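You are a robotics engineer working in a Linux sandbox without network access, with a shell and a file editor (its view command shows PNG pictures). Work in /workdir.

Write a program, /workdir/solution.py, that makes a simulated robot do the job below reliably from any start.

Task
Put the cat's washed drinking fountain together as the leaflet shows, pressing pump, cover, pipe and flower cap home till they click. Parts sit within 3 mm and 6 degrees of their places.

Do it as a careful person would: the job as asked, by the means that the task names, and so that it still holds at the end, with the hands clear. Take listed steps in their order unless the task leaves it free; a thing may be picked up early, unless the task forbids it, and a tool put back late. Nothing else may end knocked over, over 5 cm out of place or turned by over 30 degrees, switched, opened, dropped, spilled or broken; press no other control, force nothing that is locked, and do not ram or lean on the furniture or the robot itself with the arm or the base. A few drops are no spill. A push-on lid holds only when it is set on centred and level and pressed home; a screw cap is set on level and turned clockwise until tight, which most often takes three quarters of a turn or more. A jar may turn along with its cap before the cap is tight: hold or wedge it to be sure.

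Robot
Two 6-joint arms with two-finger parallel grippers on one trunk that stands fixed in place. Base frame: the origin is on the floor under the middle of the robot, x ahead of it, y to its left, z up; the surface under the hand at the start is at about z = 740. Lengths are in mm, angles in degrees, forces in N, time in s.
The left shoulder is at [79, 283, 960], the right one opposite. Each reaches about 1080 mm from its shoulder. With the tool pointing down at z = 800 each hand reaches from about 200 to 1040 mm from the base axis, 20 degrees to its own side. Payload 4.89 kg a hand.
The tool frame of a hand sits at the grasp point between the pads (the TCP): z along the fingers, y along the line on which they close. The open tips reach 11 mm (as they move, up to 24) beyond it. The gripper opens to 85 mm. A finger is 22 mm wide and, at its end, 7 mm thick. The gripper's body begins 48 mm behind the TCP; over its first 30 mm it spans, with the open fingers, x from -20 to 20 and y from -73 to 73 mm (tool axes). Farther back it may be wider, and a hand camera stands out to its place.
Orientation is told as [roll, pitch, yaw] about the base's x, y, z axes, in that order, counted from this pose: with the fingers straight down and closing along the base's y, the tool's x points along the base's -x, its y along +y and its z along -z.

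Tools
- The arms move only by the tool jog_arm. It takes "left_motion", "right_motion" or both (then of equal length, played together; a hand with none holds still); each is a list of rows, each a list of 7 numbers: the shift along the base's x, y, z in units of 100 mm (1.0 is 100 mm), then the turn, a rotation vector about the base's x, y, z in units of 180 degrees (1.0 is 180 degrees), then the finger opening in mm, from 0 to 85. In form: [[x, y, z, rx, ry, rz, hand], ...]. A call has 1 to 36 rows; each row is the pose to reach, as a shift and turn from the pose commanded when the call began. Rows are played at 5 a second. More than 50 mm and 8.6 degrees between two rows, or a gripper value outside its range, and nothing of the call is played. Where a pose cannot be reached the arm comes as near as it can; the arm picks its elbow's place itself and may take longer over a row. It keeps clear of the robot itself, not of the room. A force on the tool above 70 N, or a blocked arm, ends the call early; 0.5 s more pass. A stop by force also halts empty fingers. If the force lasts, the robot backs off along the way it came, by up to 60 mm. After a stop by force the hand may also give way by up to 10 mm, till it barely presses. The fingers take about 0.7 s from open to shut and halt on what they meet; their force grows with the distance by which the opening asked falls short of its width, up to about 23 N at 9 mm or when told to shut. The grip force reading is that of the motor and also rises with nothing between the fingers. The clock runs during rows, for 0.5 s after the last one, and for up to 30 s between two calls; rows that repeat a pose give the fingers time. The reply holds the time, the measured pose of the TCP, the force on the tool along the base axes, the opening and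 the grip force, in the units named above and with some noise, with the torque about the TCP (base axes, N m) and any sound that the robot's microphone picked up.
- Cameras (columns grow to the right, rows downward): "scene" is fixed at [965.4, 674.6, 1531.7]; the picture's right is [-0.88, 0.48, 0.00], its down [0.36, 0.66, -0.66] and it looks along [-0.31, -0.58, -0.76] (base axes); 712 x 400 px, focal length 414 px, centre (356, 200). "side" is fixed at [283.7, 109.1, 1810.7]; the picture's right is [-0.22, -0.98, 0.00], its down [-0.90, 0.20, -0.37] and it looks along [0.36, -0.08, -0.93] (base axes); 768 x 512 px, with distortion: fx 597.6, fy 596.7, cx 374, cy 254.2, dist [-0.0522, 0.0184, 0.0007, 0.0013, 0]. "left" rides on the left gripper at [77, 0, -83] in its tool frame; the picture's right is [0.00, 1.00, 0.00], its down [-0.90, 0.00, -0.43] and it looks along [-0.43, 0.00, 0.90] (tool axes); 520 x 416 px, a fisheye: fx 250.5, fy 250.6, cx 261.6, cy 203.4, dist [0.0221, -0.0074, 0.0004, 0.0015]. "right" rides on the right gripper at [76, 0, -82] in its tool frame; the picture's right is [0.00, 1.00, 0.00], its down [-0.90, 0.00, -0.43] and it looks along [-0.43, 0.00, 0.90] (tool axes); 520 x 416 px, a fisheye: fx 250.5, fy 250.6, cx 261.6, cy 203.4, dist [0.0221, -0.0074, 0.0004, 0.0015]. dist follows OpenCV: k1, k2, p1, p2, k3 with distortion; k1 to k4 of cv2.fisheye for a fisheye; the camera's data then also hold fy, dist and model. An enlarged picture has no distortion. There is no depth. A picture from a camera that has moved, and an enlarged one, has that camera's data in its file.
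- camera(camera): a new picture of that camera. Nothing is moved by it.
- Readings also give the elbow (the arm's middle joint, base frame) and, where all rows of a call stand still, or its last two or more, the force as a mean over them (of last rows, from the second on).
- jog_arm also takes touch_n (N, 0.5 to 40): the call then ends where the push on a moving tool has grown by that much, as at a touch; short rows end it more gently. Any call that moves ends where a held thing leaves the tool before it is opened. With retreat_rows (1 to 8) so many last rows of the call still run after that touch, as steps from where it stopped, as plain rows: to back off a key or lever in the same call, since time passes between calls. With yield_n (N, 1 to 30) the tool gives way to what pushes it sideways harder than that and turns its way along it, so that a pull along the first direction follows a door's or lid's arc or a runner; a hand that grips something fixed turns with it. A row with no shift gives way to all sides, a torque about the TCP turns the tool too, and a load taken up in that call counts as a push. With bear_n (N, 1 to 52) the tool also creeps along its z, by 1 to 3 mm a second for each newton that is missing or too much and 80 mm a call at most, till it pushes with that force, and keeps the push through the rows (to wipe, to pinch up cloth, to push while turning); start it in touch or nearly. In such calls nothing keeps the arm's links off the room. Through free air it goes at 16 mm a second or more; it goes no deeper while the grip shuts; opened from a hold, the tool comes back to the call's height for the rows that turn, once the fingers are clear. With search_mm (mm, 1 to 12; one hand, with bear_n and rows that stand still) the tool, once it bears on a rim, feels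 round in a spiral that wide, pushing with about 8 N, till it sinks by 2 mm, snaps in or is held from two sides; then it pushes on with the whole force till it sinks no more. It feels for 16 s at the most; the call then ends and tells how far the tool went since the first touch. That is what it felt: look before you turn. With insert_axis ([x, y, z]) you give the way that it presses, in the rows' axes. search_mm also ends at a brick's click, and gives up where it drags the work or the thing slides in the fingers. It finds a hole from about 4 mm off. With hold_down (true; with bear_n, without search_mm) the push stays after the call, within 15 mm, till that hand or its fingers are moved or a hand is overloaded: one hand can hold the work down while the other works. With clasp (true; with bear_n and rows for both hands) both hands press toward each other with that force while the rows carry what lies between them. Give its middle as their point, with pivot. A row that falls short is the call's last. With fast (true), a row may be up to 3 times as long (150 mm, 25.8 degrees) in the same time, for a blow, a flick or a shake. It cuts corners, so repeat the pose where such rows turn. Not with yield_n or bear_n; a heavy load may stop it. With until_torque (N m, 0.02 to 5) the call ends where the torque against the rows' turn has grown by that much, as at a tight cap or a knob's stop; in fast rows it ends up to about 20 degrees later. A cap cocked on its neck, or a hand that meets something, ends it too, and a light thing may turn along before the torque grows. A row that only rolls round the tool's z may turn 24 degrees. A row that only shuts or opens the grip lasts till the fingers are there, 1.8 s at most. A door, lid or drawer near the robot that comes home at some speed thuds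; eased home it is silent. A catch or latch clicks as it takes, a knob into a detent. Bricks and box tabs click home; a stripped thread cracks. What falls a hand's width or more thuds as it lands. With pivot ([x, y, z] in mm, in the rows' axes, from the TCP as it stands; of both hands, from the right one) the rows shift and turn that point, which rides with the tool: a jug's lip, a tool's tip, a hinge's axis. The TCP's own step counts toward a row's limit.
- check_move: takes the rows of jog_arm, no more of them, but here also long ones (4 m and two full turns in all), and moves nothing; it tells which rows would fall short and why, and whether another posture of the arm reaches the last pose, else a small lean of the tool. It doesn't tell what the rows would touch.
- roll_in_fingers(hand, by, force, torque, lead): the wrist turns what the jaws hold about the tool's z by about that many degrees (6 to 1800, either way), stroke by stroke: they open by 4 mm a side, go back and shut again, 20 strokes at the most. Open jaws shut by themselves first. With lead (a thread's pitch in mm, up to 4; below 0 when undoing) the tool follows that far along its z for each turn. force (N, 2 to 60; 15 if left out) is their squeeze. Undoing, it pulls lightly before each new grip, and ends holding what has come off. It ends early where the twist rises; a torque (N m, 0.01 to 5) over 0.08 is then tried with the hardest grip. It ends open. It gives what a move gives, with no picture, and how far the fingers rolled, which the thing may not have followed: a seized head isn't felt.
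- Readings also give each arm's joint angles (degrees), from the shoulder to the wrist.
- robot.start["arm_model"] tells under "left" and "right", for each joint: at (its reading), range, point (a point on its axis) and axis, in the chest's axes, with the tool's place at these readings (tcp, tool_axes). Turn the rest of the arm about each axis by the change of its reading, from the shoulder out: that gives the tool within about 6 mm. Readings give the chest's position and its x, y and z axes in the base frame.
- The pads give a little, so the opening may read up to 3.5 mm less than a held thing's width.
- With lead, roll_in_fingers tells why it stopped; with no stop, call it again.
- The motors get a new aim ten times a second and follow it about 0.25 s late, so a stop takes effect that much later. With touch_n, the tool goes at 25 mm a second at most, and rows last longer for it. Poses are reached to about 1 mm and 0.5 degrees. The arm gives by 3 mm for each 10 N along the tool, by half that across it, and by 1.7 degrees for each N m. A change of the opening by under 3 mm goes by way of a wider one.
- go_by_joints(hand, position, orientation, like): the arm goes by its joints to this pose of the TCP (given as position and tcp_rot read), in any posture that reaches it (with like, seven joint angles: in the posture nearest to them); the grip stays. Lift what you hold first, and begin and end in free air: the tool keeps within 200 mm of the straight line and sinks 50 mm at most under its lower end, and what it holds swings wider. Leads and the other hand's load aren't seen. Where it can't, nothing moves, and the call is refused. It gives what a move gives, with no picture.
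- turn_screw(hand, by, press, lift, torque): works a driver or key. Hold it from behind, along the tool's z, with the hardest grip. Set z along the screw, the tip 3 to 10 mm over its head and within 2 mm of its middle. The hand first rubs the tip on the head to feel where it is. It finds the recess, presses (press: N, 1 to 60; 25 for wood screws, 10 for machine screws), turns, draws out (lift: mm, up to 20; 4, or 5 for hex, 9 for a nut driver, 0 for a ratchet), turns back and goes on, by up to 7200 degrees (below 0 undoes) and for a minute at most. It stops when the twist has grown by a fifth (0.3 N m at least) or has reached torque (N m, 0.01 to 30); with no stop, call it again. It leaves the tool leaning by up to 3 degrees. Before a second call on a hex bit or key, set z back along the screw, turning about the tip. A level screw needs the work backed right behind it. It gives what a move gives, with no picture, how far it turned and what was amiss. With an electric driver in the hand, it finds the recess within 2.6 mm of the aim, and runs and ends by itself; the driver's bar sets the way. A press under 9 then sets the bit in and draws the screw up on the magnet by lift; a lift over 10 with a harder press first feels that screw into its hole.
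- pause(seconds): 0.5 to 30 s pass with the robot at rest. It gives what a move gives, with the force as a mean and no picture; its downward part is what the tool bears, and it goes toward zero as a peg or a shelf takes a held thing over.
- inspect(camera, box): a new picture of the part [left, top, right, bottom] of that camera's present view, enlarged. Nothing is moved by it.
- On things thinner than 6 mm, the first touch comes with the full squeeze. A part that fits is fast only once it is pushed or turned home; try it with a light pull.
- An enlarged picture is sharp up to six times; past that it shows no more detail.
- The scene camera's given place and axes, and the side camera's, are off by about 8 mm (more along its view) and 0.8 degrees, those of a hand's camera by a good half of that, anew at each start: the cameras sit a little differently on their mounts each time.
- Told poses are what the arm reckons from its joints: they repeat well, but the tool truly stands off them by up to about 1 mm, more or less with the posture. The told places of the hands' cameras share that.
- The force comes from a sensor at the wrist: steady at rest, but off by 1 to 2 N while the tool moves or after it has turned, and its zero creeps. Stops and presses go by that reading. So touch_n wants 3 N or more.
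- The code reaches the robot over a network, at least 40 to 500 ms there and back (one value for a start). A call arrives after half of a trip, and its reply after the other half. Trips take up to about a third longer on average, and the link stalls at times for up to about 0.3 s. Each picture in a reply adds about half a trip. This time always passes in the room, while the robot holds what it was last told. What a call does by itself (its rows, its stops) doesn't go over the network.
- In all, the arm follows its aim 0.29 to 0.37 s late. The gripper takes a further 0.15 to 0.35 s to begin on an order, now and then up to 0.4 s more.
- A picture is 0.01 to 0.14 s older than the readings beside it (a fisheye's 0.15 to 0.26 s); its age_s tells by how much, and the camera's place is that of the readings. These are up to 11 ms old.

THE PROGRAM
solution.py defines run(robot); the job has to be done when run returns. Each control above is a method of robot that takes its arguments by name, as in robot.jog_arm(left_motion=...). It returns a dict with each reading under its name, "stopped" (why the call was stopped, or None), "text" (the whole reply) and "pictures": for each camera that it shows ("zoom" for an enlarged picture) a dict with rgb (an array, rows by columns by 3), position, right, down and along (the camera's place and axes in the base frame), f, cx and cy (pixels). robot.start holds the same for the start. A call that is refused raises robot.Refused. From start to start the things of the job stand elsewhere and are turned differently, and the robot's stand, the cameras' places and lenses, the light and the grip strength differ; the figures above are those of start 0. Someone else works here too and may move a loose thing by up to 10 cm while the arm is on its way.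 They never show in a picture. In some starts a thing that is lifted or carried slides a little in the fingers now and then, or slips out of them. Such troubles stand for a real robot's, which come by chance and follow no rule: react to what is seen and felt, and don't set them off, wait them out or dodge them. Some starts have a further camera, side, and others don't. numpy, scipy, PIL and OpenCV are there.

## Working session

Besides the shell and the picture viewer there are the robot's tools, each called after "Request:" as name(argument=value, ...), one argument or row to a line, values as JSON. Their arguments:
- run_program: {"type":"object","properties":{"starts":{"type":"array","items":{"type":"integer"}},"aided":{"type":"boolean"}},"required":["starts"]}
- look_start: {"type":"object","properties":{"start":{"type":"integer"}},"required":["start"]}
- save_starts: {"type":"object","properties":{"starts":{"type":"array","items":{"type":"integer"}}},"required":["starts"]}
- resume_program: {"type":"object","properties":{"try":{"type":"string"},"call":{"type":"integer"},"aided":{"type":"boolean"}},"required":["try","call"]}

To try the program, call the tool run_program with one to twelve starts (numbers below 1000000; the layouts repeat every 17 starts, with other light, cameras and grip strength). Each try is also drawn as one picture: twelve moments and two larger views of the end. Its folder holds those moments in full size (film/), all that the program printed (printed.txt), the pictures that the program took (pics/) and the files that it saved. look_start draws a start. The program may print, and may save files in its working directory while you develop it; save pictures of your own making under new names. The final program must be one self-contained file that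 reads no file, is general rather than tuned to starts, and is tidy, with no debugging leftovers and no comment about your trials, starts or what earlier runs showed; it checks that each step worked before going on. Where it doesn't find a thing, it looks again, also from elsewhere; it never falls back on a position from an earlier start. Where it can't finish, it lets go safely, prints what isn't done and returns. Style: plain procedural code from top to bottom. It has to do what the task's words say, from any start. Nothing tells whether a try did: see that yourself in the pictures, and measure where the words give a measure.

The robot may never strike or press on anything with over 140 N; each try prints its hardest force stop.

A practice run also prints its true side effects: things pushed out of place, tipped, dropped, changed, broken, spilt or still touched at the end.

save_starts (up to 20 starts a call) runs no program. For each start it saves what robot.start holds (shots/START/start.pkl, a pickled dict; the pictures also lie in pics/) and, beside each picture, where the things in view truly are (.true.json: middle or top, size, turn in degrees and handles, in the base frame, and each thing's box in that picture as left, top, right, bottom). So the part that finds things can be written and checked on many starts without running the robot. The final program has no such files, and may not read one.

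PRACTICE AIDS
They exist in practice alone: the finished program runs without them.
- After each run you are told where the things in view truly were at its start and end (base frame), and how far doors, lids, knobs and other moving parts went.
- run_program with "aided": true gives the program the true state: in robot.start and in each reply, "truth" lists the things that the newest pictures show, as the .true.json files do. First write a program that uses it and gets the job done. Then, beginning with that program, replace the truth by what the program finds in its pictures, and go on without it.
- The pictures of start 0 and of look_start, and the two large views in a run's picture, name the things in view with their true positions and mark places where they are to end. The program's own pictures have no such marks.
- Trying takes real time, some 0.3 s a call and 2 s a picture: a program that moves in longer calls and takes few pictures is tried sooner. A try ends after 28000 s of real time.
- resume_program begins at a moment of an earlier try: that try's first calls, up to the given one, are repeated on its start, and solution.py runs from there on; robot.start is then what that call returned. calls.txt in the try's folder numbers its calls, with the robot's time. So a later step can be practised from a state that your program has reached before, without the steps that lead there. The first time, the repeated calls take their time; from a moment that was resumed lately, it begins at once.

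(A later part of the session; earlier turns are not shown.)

```bash
cd /workdir; d=$(ls -d runs/* | tail -1); cat $d/printed.txt; cat $d/log.txt | cut -c1-700
```

```text
pause 0.5 mean [ 0.97  0.03 -1.07] sd [0.23 0.15 0.29] diff [0.25 0.17 0.25]
pause 1 mean [ 0.95 -0.09 -0.91] sd [0.16 0.17 0.13] diff [0.16 0.12 0.11]
pause 2 mean [ 0.88 -0.11 -0.48] sd [0.16 0.25 0.16] diff [0.18 0.23 0.1 ]
pause 4 mean [ 0.65 -0.12 -0.46] sd [0.13 0.14 0.17] diff [0.1  0.15 0.18]
pause 10 mean [ 0.66  0.1  -0.34] sd [0.23 0.23 0.17] diff [0.13 0.17 0.19]
rows 3 mean [ 0.5   0.12 -0.55] sd [0.18 0.13 0.15]
rows 6 mean [ 0.83  0.17 -0.54] sd [0.09 0.21 0.21]
rows 12 mean [ 0.8   0.12 -0.59] sd [0.19 0.24 0.16]
 ^^^^^^^^^^^^^^
ValueError: The truth value of an array with more than one element is ambiguous. Use a.any() or a.all()

sim 559.8 cpu 0 calls 96
time: 505.6
left_position: [647.2, -89.8, 956.8]
left_tcp_rot: [-0.1, -0.2, -29.9]
left_force: [0.7, 0.6, -0.3]
left_mean force: [0.58, 0.16, -0.44]
left_moment: [-0.08, 0.15, -0.03]
left_gripper_width: 0.0
left_gripper_force: 20.8
left_joint angles: [31.0, 41.4, 0.0, 60.4, 102.0, 89.9, 1.1]
left_elbow: [296.8, 269.0, 1279.1]
right_position: [430.1, -483.4, 1129.9]
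right_tcp_rot: [-0.1, -0.1, 0.0]
right_force: [0.4, -0.3, -0.6]
right_mean force: [0.43, -0.15, -0.57]
right_moment: [0.05, 0.08, -0.03]
right_gripper_width: 85.3
right_gripper_force: 0.0
right_joint angles: [-30.6, -19.5, 0.0, 107.9, 88.5, 90.0, -30.7]
right_elbow: [-58.0, -342.1, 1361.0]
left joints allow a turn about the tool's z of: [170.0, -170.0]
chest position: [0.2, -0.1, 960.0]
chest axes: [[1.0, 0.0, 0.0], [0.0, 1.0, 0.0], [0.0, 0.0, 1.0]]
[96 560s] step 1.2
[96 560s] Traceback (most recent call last):
  File "solution.py", line 1655, in run
    _run(_Spy(robot))
    ~~~~^^^^^^^^^^^^^
  File "solution.py", line 1583, in run
    note('step', step); note(out.T)
                        ~~~~^^^^^^^
  File "solution.py", line 1594, in note
    if a[0] == 'cand': return
       ^^^^^^^^^^^^^^
ValueError: The truth value of an array with more than one element is ambiguous. Use a.any() or a.all()
```

```bash
cd /workdir; ls; ls src tools exp; wc -l src/*; nproc
```

```text
exp
pics
runs
shots
solution.py
src
src_v1
start0
tools
v
exp:
e1.py
e2.py
e3.py
e4.py
e5.py
e6.py
e7.py

src:
1_geometry.py
2_shapes.py
3_vision.py
4_find.py
5_motion.py
6_plan.py
7_work.py
base.py
collect1.py
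collect2.py
hooks.py

tools:
build.sh
core.py
exp.sh
lab.py
mont.py
show1.py
t1.py
t10.py
t11.py
t12.py
t13.py
t14.py
t15.py
t16.py
t17.py
t2.py
t3.py
t4.py
t5.py
t6.py
t7.py
t8.py
t9.py
  105 src/1_geometry.py
  162 src/2_shapes.py
  305 src/3_vision.py
  122 src/4_find.py
  215 src/5_motion.py
  184 src/6_plan.py
  465 src/7_work.py
   56 src/base.py
   55 src/collect1.py
   41 src/collect2.py
   75 src/hooks.py
 1785 total
2
```

```bash
cd /workdir; cat src/1_geometry.py src/2_shapes.py
```

```text
"""Puts the cat's drinking fountain together in the order of its leaflet.

Every part is known by its edges. Fitting those edges to enlarged pictures of the hand cameras
gives the pose of a part on the table, in the fingers and in the fountain.
Lengths are in mm, angles in degrees, forces in N; a pose is a 4 x 4 matrix.
"""
import re

import cv2
import numpy as np
from scipy import ndimage
from scipy.spatial.transform import Rotation

HANDS = ("left", "right")
UP = np.array([0.0, 0.0, 1.0])
DOWN_AXES = np.diag([-1.0, 1.0, -1.0])
TABLE_Z = 740.0
TRAVEL_Z = TABLE_Z + 200
BOARD_SIZE = np.array([790.0, 310.0, 12.0])


# ---------------------------------------------------------------- geometry

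def unit(vectors):
    vectors = np.asarray(vectors, float)
    return vectors / np.maximum(np.linalg.norm(vectors, axis=-1, keepdims=True), 1e-12)


def wrap(angle, period=360.0):
    return (angle + period / 2) % period - period / 2


def heading(vector):
    return np.degrees(np.arctan2(vector[1], vector[0]))


def toward(angle):
    return np.array([np.cos(np.radians(angle)), np.sin(np.radians(angle)), 0.0])


def angle_between(a, b):
    return np.degrees(np.arccos(np.clip(unit(a) @ unit(b), -1, 1)))


def turn(vector):
    return cv2.Rodrigues(np.radians(np.asarray(vector, float)))[0]


def turn_vector(axes):
    return Rotation.from_matrix(axes).as_rotvec(degrees=True)


def swing(start, end):
    """The shortest turn that takes one direction into another."""
    side = np.cross(start, end)
    if np.linalg.norm(side) < 1e-9:
        side = np.cross(start, [0.6, 0.8, 0.1])
    return unit(side) * angle_between(start, end)


def frame(position=(0, 0, 0), axes=np.eye(3)):
    pose = np.eye(4)
    pose[:3, :3], pose[:3, 3] = axes, position
    return pose


def inverse(pose):
    return frame(-pose[:3, :3].T @ pose[:3, 3], pose[:3, :3].T)


def carry(pose, points):
    return np.asarray(points, float) @ pose[:3, :3].T + pose[:3, 3]


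def shifted(pose, shift):
    return frame(pose[:3, 3] + shift, pose[:3, :3])


def turned_about(pose, point, vector):
    axes = turn(vector)
    return frame(point - axes @ point, axes) @ pose


def tilt_of(pose):
    return angle_between(pose[:3, 2], UP)


def standing(position, like):
    """An upright pose with the spin of another."""
    return frame(position, turn(swing(like[:3, 2], UP)) @ like[:3, :3])


def tool_axes(yaw, lean=(0, 0, 0)):
    return turn(lean) @ turn([0, 0, yaw]) @ DOWN_AXES


def yaw_and_lean(tool):
    lean = swing(UP, -tool[:3, 2])
    return heading(-turn(-lean) @ tool[:3, 0]), lean


def grid(xs, ys, z):
    x, y = np.meshgrid(xs, ys)
    return np.stack([x, y, np.full(x.shape, float(z))], -1)


# ---------------------------------------------------------------- the parts

def circle(radius, z, count, centre=(0, 0)):
    """Points and tangents, side by side, round a level circle."""
    a = (np.arange(count) + 0.5) * 2 * np.pi / count
    return np.column_stack([centre[0] + radius * np.cos(a), centre[1] + radius * np.sin(a),
                            0 * a + z, -np.sin(a), np.cos(a), 0 * a])


def trace(corners, spacing):
    """Points and tangents along a chain of straight lines."""
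    rows = []
    for a, b in zip(np.array(corners[:-1], float), np.array(corners[1:], float)):
        count = max(1, round(np.linalg.norm(b - a) / spacing))
        rows += [np.r_[a + (b - a) * (i + 0.5) / count, unit(b - a)] for i in range(count)]
    return np.array(rows)


def all_round(edges, count):
    turns = [turn([0, 0, 360 * i / count]).T for i in range(count)]
    return np.vstack([np.hstack([edges[:, :3] @ t, edges[:, 3:] @ t]) for t in turns])


def blade(half):
    """The outline of a leaf or petal, from one half of it."""
    return trace([(x, y, 2.0) for x, y in half] + [(x, -y, 2.0) for x, y in half[::-1]], 2.0)


def shape(profile, hue=None, marks=np.zeros((0, 6)), period=0, unseen=()):
    """A turned part: (radius, height) corners from below, round the outside and in at the top.

    Marks are edges that aren't round; they repeat every period degrees. A coloured part has
    a hue: the least and greatest angle and the least saturation.
    """
    profile = np.array(profile, float)
    rings = [circle(r, z, int(np.clip(r * 4, 24, 90)))
             for r, z in dict.fromkeys(map(tuple, profile)) if r > 0 and (r, z) not in unseen]
    edges = np.vstack(rings + [marks])
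    walls = [circle(r, z, int(4 + 1.3 * r)) for r, _, z, *_ in trace([(r, 0, z) for r, z in profile], 4.5)]
    return {"profile": profile, "edges": edges, "skin": np.vstack(walls + [edges])[:, :3], "hue": hue,
            "period": period, "radius": np.hypot(edges[:, 0], edges[:, 1]).max(), "height": profile[:, 1].max()}


POCKET_RADIUS = 45.8
POCKET_DOTS = [(0, 0)] + [8 * toward(a)[:2] for a in range(0, 360, 60)] \
    + [16 * toward(a)[:2] for a in range(0, 360, 30)]
POCKET = np.vstack([circle(1.75, 3.2, 4, (x, y + POCKET_RADIUS)) for x, y in POCKET_DOTS]
                   + [circle(26.3, 8.0, 30, (0, POCKET_RADIUS))])
VANE = np.vstack([trace([(3, 0.75, 25.7), (10.6, 0.75, 25.7), (10.6, -0.75, 25.7), (3, -0.75, 25.7)], 1.3),
                  trace([(10.6, 0.75, 19.0), (10.6, 0.75, 25.7)], 2.2),
                  trace([(10.6, -0.75, 19.0), (10.6, -0.75, 25.7)], 2.2)])
HUB = [(10.3, 0), (13.0, 0), (13.0, 13.9), (9.43, 13.9), (9.43, 0.8), (10.3, 0)]

SHAPES = {
    "bowl": shape([(0, 0), (83.4, 0), (84.85, 2.2), (84.85, 69.9), (83.45, 72), (81.65, 72), (80.25, 70.1),
                   (80.25, 50.1), (73.75, 50.1), (73.75, 47.5), (80.25, 47.5), (80.25, 6.1), (23.9, 6.1),
                   (23.9, 9.8), (21.6, 9.8), (20.4, 8.0), (20.4, 6.1), (0, 6.1)]),
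    "motor": shape([(0, 0), (19, 0), (19.95, 1), (19.95, 22), (16.55, 22), (16.55, 25), (15.55, 26), (8, 26),
                    (7, 25), (7, 8), (0, 8)], unseen=[(7, 8)]),
    "impeller": shape([(0, 0), (5.4, 0), (6.2, 0.8), (6.2, 17.5), (10.95, 17.5), (10.95, 19), (3, 19), (3, 25.8),
                       (0, 25.8)], (8, 42, 0.56), all_round(VANE, 8), 45, unseen=[(3, 19)]),
    "cover": shape([(3.4, 14), (17, 14), (17, 0), (19.85, 0), (19.85, 15.1), (19.05, 15.9), (5.7, 15.9),
                    (5.7, 25.9), (4.8, 26.9), (3.4, 26.9), (3.4, 14)]),
    "sleeve": shape([(22.35, 0), (28.35, 0), (29.35, 1), (29.35, 29), (28.35, 30), (22.35, 30), (20.85, 28.5),
                     (20.85, 1.4), (22.35, 0)], (205, 245, 0.36)),
    "pipe": shape([(6.9, 0), (8.2, 0), (9, 0.9), (9, 83.1), (8.2, 84), (6.9, 84), (6.03, 83.1), (6.03, 0.9),
                   (6.9, 0)]),
    "tray": shape([(10.5, 0), (78, 0), (79, 1), (79, 10), (75.8, 10), (75.8, 3), (13.95, 3), (13.95, 18.2),
                   (13.2, 19), (9.63, 19), (9.63, 0.9), (10.5, 0)], None, all_round(POCKET, 3), 120,
                  unseen=[(75.8, 3)]),
    "pod": shape([(0, 0), (22.1, 0), (22.9, 0.8), (22.9, 14.2), (22.1, 15), (18.7, 15), (0, 15)]),
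    "lid": shape([(10.5, 0), (79.5, 0), (79.5, 5), (85.7, 5), (85.7, 12.9), (82.5, 12.9), (82.5, 8), (14.95, 8),
                  (14.95, 24.9), (13.95, 25.9), (9.58, 25.9), (9.58, 0.9), (10.5, 0)], None,
                 all_round(circle(2.4, 8.1, 8, (67.6, 0)), 24), 15),
    "collar": shape(HUB, (78, 150, 0.22), all_round(blade([(12.5, 4.2), (21.5, 9.1), (30, 9.9), (37, 5.8), (39.7, 1.2)]), 3),
                    120, unseen=[(13.0, 0)]),
    "ring": shape(HUB, None, all_round(blade([(12.6, 3.4), (20.2, 7.5), (27.7, 8.2), (33.4, 4.9), (35.6, 1)]), 6),
                  60, unseen=[(13.0, 0)]),
    "cap": shape([(0, 9), (9.3, 9), (9.3, 0), (12.95, 0), (12.95, 10.95), (10.46, 14), (2.38, 15.55), (0, 15.55)],
                 (40, 68, 0.45)),
    "peg": shape([(0, 0), (5.5, 0), (5.5, 19), (0, 19)]),
}
REVERSIBLE = ("sleeve", "pipe")
KEYED = ("tray", "lid", "collar", "ring")
WEAKEST_FIRST = ("cover", "pipe", "motor", "cap")
ORDER = ("motor", "impeller", "cover", "sleeve", "pipe", "tray", "pod", "pod", "pod", "lid", "collar", "ring", "cap")


def middle_of(kind, pose):
    return carry(pose, [0, 0, SHAPES[kind]["height"] / 2])


def span_of(kind):
    """The radius of the ball that holds a part."""
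    return np.hypot(SHAPES[kind]["radius"], SHAPES[kind]["height"] / 2)


def hidden_by(profile, points, eye):
    """Which points a turned part hides from the eye; all in the part's frame."""
    start, (dr, dz) = profile[:-1], np.diff(profile, axis=0).T
    rays = unit(eye - points)
    rise = np.where(abs(rays[:, 2:]) < 1e-4, 1e-4, rays[:, 2:])
    t0, t1 = (start[:, 1] - points[:, 2:]) / rise, dz / rise
    x0, y0 = points[:, :1] + t0 * rays[:, :1], points[:, 1:2] + t0 * rays[:, 1:2]
    x1, y1 = t1 * rays[:, :1], t1 * rays[:, 1:2]
    a = x1 * x1 + y1 * y1 - dr * dr
    b = x0 * x1 + y0 * y1 - start[:, 0] * dr
    c = x0 * x0 + y0 * y0 - start[:, 0] ** 2
    a = np.where(abs(a) < 1e-9, 1e-9, a)
    real = b * b - a * c > 0
    root = np.sqrt(np.where(real, b * b - a * c, 0))
    hidden = np.zeros(len(points), bool)
    for s in ((-b - root) / a, (-b + root) / a):
        hidden |= (real & (s >= 0) & (s <= 1) & (t0 + s * t1 > 0.3)).any(1)
    return hidden


def outline(kind, eye, every=1):
    """The edges of a part that show from the eye, with the flanks of its outer walls."""
    profile, edges = SHAPES[kind]["profile"], [SHAPES[kind]["edges"]]
    distance = np.hypot(eye[0], eye[1])
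    for (r0, z0), (r1, z1) in zip(profile[:-1], profile[1:]):
        if r0 == r1 and z1 - z0 > 5 and distance > r0 + 1:
            z = np.linspace(z0 + 1, z1 - 1, int(min((z1 - z0) / 1.2, 40)))
            for side in (-1, 1):
                x, y, _ = r0 * toward(heading(eye) + side * np.degrees(np.arccos(r0 / distance)))
                edges.append(np.column_stack([0 * z + x, 0 * z + y, z, 0 * z, 0 * z, 0 * z + 1]))
    edges = np.vstack(edges)[::every]
    return edges[~hidden_by(profile, edges[:, :3], eye)]


# ---------------------------------------------------------------- the hand

def tip_reach(opening):
    """How far the fingertips reach beyond the TCP; they swing on an arc."""
    return np.sqrt(57.15 ** 2 - (opening / 2 - 4.9) ** 2) - 32.6


def hand_boxes(opening):
    """Fingers, knuckles and body as boxes (lowest and highest corner) in the tool frame."""
    tip, half = tip_reach(opening), opening / 2
    right = np.array([[(-11, half, tip - 19), (11, half + 7.5, tip)],
                      [(-11, half, tip - 38), (11, half + 13, tip - 19)],
                      [(-19.5, half + 3, -60), (19.5, half + 31, tip - 40)]])
    left = right[:, ::-1] * [1, -1, 1]
    left[:, :, [0, 2]] = right[:, :, [0, 2]]
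    body = np.array([[(-20, -42, -78), (20, 42, -48)], [(-40, -42, -150), (40, 42, -78)]])
    return np.concatenate([right, left, body])


def hidden_by_hand(opening, points, eye):
    """Which points the hand hides from its own camera; all in the tool frame."""
    rays = points - eye
    rays = np.where(abs(rays) < 1e-6, 1e-6, rays)
    hidden = np.zeros(points.shape[:-1], bool)
    for low, high in hand_boxes(opening):
        a, b = (low - 0.8 - eye) / rays, (high + 0.8 - eye) / rays
        enters, leaves = np.minimum(a, b).max(-1), np.maximum(a, b).min(-1)
        hidden |= (enters < leaves) & (enters > 0) & (enters < 1)
    return hidden
```

```bash
cd /workdir; cat src/3_vision.py
```

```text
# ---------------------------------------------------------------- pictures

def told_camera(picture):
    axes = np.column_stack([picture["right"], picture["down"], picture["along"]])
    return frame(picture["position"], Rotation.from_matrix(axes).as_matrix())


def new_view(picture, camera, tool=None, opening=None):
    """A picture with its camera's pose and, for a hand camera, the hand that stands in its way."""
    return {"picture": picture, "camera": camera, "tool": tool, "opening": opening, "fields": {},
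            "image": cv2.GaussianBlur(picture["rgb"].astype(np.float32), (0, 0), 0.7)}


def lens_pixels(picture, local):
    x, y, z = np.moveaxis(local, -1, 0)
    r = np.maximum(np.hypot(x, y), 1e-9)
    fisheye = picture.get("model") == "fisheye"
    t = np.arctan2(r, z) if fisheye else r / np.maximum(z, 0.2 * r)
    terms = picture.get("dist", ())[:4 if fisheye else 2]
    scale = t * (1 + sum(k * np.minimum(t, 1.3) ** (2 * i + 2) for i, k in enumerate(terms))) / r
    return np.stack([picture["cx"] + picture["f"] * x * scale,
                     picture["cy"] + picture.get("fy", picture["f"]) * y * scale], -1)


def pixels(view, points):
    return lens_pixels(view["picture"], carry(inverse(view["camera"]), points))


def pixel_size(view, point):
    return np.linalg.norm(point - view["camera"][:3, 3]) / view["picture"]["f"]


def in_sight(view, points):
    """Which points lie in the picture and clear of the hand."""
    picture, uv = view["picture"], pixels(view, points)
    seen = ((uv > 3) & (uv < np.array(picture["rgb"].shape[1::-1]) - 3)).all(-1)
    if picture.get("model") == "fisheye":
        seen &= np.linalg.norm(uv - [picture["cx"], picture["cy"]], axis=-1) < 1.05 * picture["f"]
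    if view["tool"] is not None:
        back = inverse(view["tool"])
        seen &= ~hidden_by_hand(view["opening"], carry(back, points), carry(back, view["camera"][:3, 3]))
    return seen


def sample(image, uv):
    at = (uv - 0.5).astype(np.float32)
    return cv2.remap(image, at[..., 0], at[..., 1], cv2.INTER_LINEAR, borderMode=cv2.BORDER_REPLICATE)


def from_above(view, points):
    """The picture laid out on a grid of points, and where it shows them."""
    return sample(view["image"], pixels(view, points)), in_sight(view, points)


def edge_field(image, floor=1.5):
    """Sharp edges as complex numbers: strength up to one, at twice the angle of their normal."""
    gx, gy = cv2.Sobel(image, cv2.CV_32F, 1, 0) / 8, cv2.Sobel(image, cv2.CV_32F, 0, 1) / 8
    field = (gx * gx - gy * gy).mean(-1) + 2j * (gx * gy).mean(-1)
    slope = np.sqrt(abs(field))
    ridge = np.maximum(slope - cv2.GaussianBlur(slope, (0, 0), 2.0) - 0.2, 0)
    return field / (abs(field) + 1e-6) * ridge / (ridge + floor)


def blurred(field, sigma):
    return cv2.GaussianBlur(field.real, (0, 0), sigma) + 1j * cv2.GaussianBlur(field.imag, (0, 0), sigma)


def shown_edges(view, kind, pose, others=(), every=1):
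    """A part's visible edge points (its own frame), their pixels and their normals in the picture."""
    eye = view["camera"][:3, 3]
    edges = outline(kind, carry(inverse(pose), eye), every)
    points = carry(pose, edges[:, :3])
    seen = in_sight(view, points)
    for other, other_pose in others:
        back = inverse(other_pose)
        seen &= ~hidden_by(SHAPES[other]["profile"], carry(back, points), carry(back, eye))
    share, edges, uv = seen.sum() / max(len(seen), 1), edges[seen], pixels(view, points[seen])
    cells = np.floor(uv * pixel_size(view, pose[:3, 3]) / (0.9 * every ** 0.5)) @ [1, 10000]
    apart = np.unique(cells, return_index=True)[1]
    edges, uv = edges[apart], uv[apart]
    along = unit(pixels(view, carry(pose, edges[:, :3] + 0.05 * edges[:, 3:])) - uv)
    return edges[:, :3], uv, along[:, ::-1] * [-1, 1], share


def nearest_edges(view, uv, normals, reach):
    """For each pixel: how far along its normal a like-running edge lies, and how clear that is."""
    steps = np.arange(-int(reach) - 2.0, int(reach) + 3.0)
    line = uv[:, None] + steps[:, None] * normals[:, None]
    aside = 1.5 * normals[:, None, ::-1] * [-1, 1]
    before, centre, after = (sample(view["image"], line + k * aside) for k in (-1, 0, 1))
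    mean = (before + centre + after) / 3
    slope = np.linalg.norm(mean[:, 2:] - mean[:, :-2], axis=2) / 3.46
    crosswise = np.linalg.norm(after - before, axis=2)[:, 2:-2] / 5.2
    peak = slope[:, 1:-1]
    clear = (peak >= slope[:, :-2]) & (peak > slope[:, 2:]) & (peak > 1.3) & (crosswise < 0.4 * peak + 0.4)
    strength = np.where(clear, peak / (peak + 2.5), 0)
    best = (strength ** 2 * np.exp(-1.4 * (steps[2:-2] / reach) ** 2)).argmax(1)
    rows = np.arange(len(uv))
    a, b, c = (slope[rows, best + k] for k in range(3))
    offset = steps[best + 2] + np.clip(0.5 * (a - c) / np.minimum(a - 2 * b + c, -1e-6), -1, 1)
    return offset, strength[rows, best]


def solve(misses, values, weights, scale, spreads):
    """Robust least squares for values that are expected within their spreads of zero."""
    now = misses(values)
    slopes = np.column_stack([(misses(values + 1e-3 * e) - now) / 1e-3 for e in np.eye(len(values))])
    prior, step = 1 / np.square(spreads), np.zeros(len(values))
    for _ in range(4):
        trust = weights / (1 + ((now + slopes @ step) / scale) ** 2) / scale ** 2
        step = -np.linalg.solve(slopes.T @ (slopes * trust[:, None]) + np.diag(prior),
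                                slopes.T @ (trust * now) + prior * values)
    return values + step


def matches(view, kind, pose, reach, others=()):
    """Pairs a part's edge points with the picture's edges within reach (pixels)."""
    points, uv, normals, _ = shown_edges(view, kind, pose, others)
    if len(points) < 12:
        return np.zeros((0, 3)), np.zeros((0, 2)), np.zeros((0, 2)), np.zeros(0)
    offset, strength = nearest_edges(view, uv, normals, reach)
    return points, uv + offset[:, None] * normals, normals, strength


def refine(view, kind, pose, spreads, reaches, others=(), values=np.zeros(6)):
    """Pulls a pose onto the picture's edges. Spreads: shift along and turn about x, y and z."""
    middle = middle_of(kind, pose)

    def moved(v):
        return shifted(turned_about(pose, middle, v[3:]), v[:3])

    for reach in reaches:
        reach = max(reach / pixel_size(view, middle), 1.6)
        points, found, normals, strength = matches(view, kind, moved(values), reach, others)
        if strength.sum() < 5:
            break
        values = solve(lambda v: ((pixels(view, carry(moved(v), points)) - found) * normals).sum(1),
                       values, strength * min(1, 60 / strength.sum()), reach / 3, spreads)
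    return moved(values)


def support(view, kind, pose, others=()):
    """The share of a part's edges that the picture bears out, from 0 to 1."""
    points, uv, normals, share = shown_edges(view, kind, pose, others)
    if len(points) < 12:
        return 0.0
    near = max(0.2 / pixel_size(view, pose[:3, 3]), 0.7)
    offset, strength = nearest_edges(view, uv, normals, 1.5 * near)
    return np.mean(np.sqrt(strength) * np.exp(-0.5 * (offset / near) ** 2)) * min(1, share / 0.3)


def edges_at(view, grain, point):
    """The view's edge field with pixels of about that size, and by how much it is shrunk."""
    shrink = max(1, round(grain / pixel_size(view, point)))
    if shrink not in view["fields"]:
        small = cv2.resize(view["image"], None, fx=1 / shrink, fy=1 / shrink, interpolation=cv2.INTER_AREA)
        view["fields"][shrink] = blurred(edge_field(small), 1.0).astype(np.complex64)
    return view["fields"][shrink], shrink


def search(view, kind, guesses, within, others=()):
    """Slides each guessed pose along x and y over the picture's edges; gives scores and poses, best first."""
    centre = middle_of(kind, guesses[0])
    field, shrink = edges_at(view, np.clip(span_of(kind) / 40, 0.5, 1.5), centre)
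    pad = int(within / pixel_size(view, centre) / shrink) + 1
    windows = np.lib.stride_tricks.sliding_window_view(np.pad(field, pad + 1), (2 * pad + 1,) * 2)
    flat = np.eye(3)[:2]
    per_mm = pixels(view, centre + flat) - pixels(view, centre)
    found = []
    for guess in guesses:
        _, uv, normals, share = shown_edges(view, kind, guess, others, every=3)
        if len(uv) < 8:
            continue
        column, row = (uv / shrink).astype(int).T + 1
        phase = ((normals[:, 0] - 1j * normals[:, 1]) ** 2).astype(np.complex64)
        score = np.tensordot(phase, windows[row, column], 1).real / len(uv) * min(1, share / 0.5)
        best = np.array(np.unravel_index(score.argmax(), score.shape))[::-1]
        found.append((score.max(), shifted(guess, np.linalg.solve(per_mm.T, (best - pad) * shrink) @ flat)))
    return sorted(found, key=lambda fit: -fit[0])


def snap(view, kind, pose, spreads, others=()):
    pose = refine(view, kind, pose, spreads, (2.0, 1.5, 1.1, 0.8, 0.5, 0.35, 0.35), others)
    return support(view, kind, pose, others), pose


def polish(view, kind, fit, spreads, others=()):
    """Hops out of a fit that has caught on a neighbour of the right edge."""
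    for _ in range(3):
        start = fit
        sight = middle_of(kind, fit[1]) - view["camera"][:3, 3]
        hops = [sight / SHAPES[kind]["radius"], view["camera"][:3, 0], view["camera"][:3, 1]]
        for hop in hops + [-h for h in hops]:
            pose = refine(view, kind, start[1], spreads, (0.7, 0.7, 0.5, 0.35), others, np.r_[1.2 * hop, 0, 0, 0])
            fit = max(fit, (support(view, kind, pose, others), pose), key=lambda f: f[0])
        if fit[0] < start[0] + 0.02:
            break
    return fit


def best_fit(view, kind, guesses, within, spreads, others=()):
    """Searches round the guesses and refines; gives the support and the pose."""
    rough = [pose for _, pose in search(view, kind, guesses, within, others)[:4]]
    fits = [snap(view, kind, pose, spreads, others) for pose in guesses[:1] + rough]
    return polish(view, kind, max(fits, key=lambda fit: fit[0]), spreads, others)


def fit_mount(views, bowl):
    """From views of the bowl: how a hand camera stands off its told pose, and the bowl's pose."""
    told = [view["camera"] for view in views]
    spreads = np.r_[[5] * 3, [0.5] * 3, [20] * 3, [0.25] * (3 * len(views))]

    def bowl_in(v, i):
        true = told[i] @ frame(v[:3], turn(v[3:6]))
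        return told[i] @ inverse(true) @ shifted(bowl, v[6:9] + v[9 + 3 * i:12 + 3 * i])

    def misses(v):
        return np.concatenate([((pixels(views[i], carry(bowl_in(v, i), points)) - found) * normals).sum(1)
                               for i, (points, found, normals, _) in enumerate(pairs)])

    values = np.zeros(len(spreads))
    pairs = [matches(view, "bowl", view["bowl"], 2) for view in views]
    for scale in (30, 8, 2, 1, 0.6, 0.6, 0.5, 0.5):
        values = solve(misses, values, 0.2 * np.concatenate([pair[3] for pair in pairs]), scale, spreads)
        if scale <= 2:
            pairs = [matches(view, "bowl", bowl_in(values, i), 3 * scale) for i, view in enumerate(views)]
    quality = min(support(view, "bowl", bowl_in(values, i)) for i, view in enumerate(views))
    return frame(values[:3], turn(values[3:6])), shifted(bowl, values[6:9]), quality


def tealness(rgb):
    r, g, b = np.moveaxis(rgb, -1, 0)
    return np.clip((np.minimum(g, b + 10) - r) / (g + 20) * 5 - 0.2, 0, 1) * (b < 1.35 * g + 10)


def bowl_places(views):
    """Where a teal disc of the bowl's size shows in the views, the likeliest first."""
    points = grid(np.arange(150, 1200, 6.0), np.arange(-900, 900, 6.0), TABLE_Z + 55)
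    radius = np.linalg.norm(grid(*[np.arange(-126, 127, 6.0)] * 2, 0), axis=-1)
    disc, rim = radius < 80, (radius > 100) & (radius < 125)
    score = np.zeros(points.shape[:2], np.float32)
    for view in views:
        image, seen = from_above(view, points)
        teal = (tealness(image) * seen).astype(np.float32)
        score += np.maximum(cv2.filter2D(teal, -1, disc / disc.sum() - rim / rim.sum()), 0)
    peaks = (score == ndimage.maximum_filter(score, 21)) & (score > 0.1)
    return [np.r_[p[:2], TABLE_Z + BOARD_SIZE[2]] for p in points[peaks][np.argsort(-score[peaks])][:3]]


def fit_board(views, bowl):
    """The grey board under the bowl on the wooden table: x to its right end, y to its back."""
    cell = 4.0
    steps = np.arange(-680, 681, cell)
    points = grid(bowl[0, 3] + steps, bowl[1, 3] + steps, bowl[2, 3])
    wood, count = np.zeros(points.shape[:2]), np.zeros(points.shape[:2])
    for view in views:
        image, seen = from_above(view, points)
        warmth = (image[..., 0] - image[..., 2]) / (image.sum(-1) + 30)
        near = seen & (np.linalg.norm(points - bowl[:3, 3], axis=-1) < 150) & (tealness(image) < 0.1)
        if near.sum() > 100:
            wood += seen * np.clip((warmth - np.percentile(warmth[near], 35)) / 0.04 - 1, -1, 1)
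            count += seen
    wood = (wood / np.maximum(count, 1)).astype(np.float32)
    offsets = grid(*[np.arange(-448, 449, cell)] * 2, 0)

    def placed(yaw):
        outside = (abs(offsets @ turn([0, 0, yaw]))[..., :2] - BOARD_SIZE[:2] / 2).max(-1)
        strips = (np.sign(outside) * (abs(outside) < 16)).astype(np.float32)
        score = cv2.matchTemplate(wood, strips, cv2.TM_CCORR) / abs(strips).sum()
        row, column = np.array(np.unravel_index(score.argmax(), score.shape)) + len(offsets) // 2
        return score.max(), yaw, points[row, column]

    rough = max(map(placed, np.arange(0, 180, 3.0)), key=lambda p: p[0])
    score, yaw, centre = max(map(placed, rough[1] + np.arange(-2, 2.1, 0.25)), key=lambda p: p[0])
    if toward(yaw + 90) @ centre < 0:
        yaw += 180
    return score, frame(centre, turn([0, 0, wrap(yaw)]))


def refine_board(views, board):
    """Pulls the board's outline onto the edges in sharper views."""
    x, y, _ = BOARD_SIZE / 2
    rim = trace([(x, y, 0), (-x, y, 0), (-x, -y, 0), (x, -y, 0), (x, y, 0)], 6.0)
    outward = np.cross(rim[:, 3:], UP)

    def moved(v):
        return board @ frame([v[0], v[1], 0], turn([0, 0, v[2]]))

    values = np.zeros(3)
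    for reach in (9, 5, 3):
        pairs = []
        for view in views:
            flank = ((carry(inverse(board), view["camera"][:3, 3]) - rim[:, :3]) * outward).sum(1) > 0
            points = rim[:, :3] - np.outer(flank, UP) * BOARD_SIZE[2]
            seen = in_sight(view, carry(moved(values), points))
            if seen.sum() > 8:
                uv, ahead = (pixels(view, carry(moved(values), points + k * rim[:, 3:])[seen]) for k in (0, 1))
                normals = unit(ahead - uv)[:, ::-1] * [-1, 1]
                offset, strength = nearest_edges(view, uv, normals, reach / pixel_size(view, view["aim"]))
                pairs.append((view, points[seen], uv + offset[:, None] * normals, normals, strength))
        values = solve(lambda v: np.concatenate([((pixels(view, carry(moved(v), points)) - found) * normals).sum(1)
                                                 for view, points, found, normals, _ in pairs]),
                       values, np.concatenate([pair[4] for pair in pairs]), reach / 2, (8, 8, 1))
    return moved(values)
```

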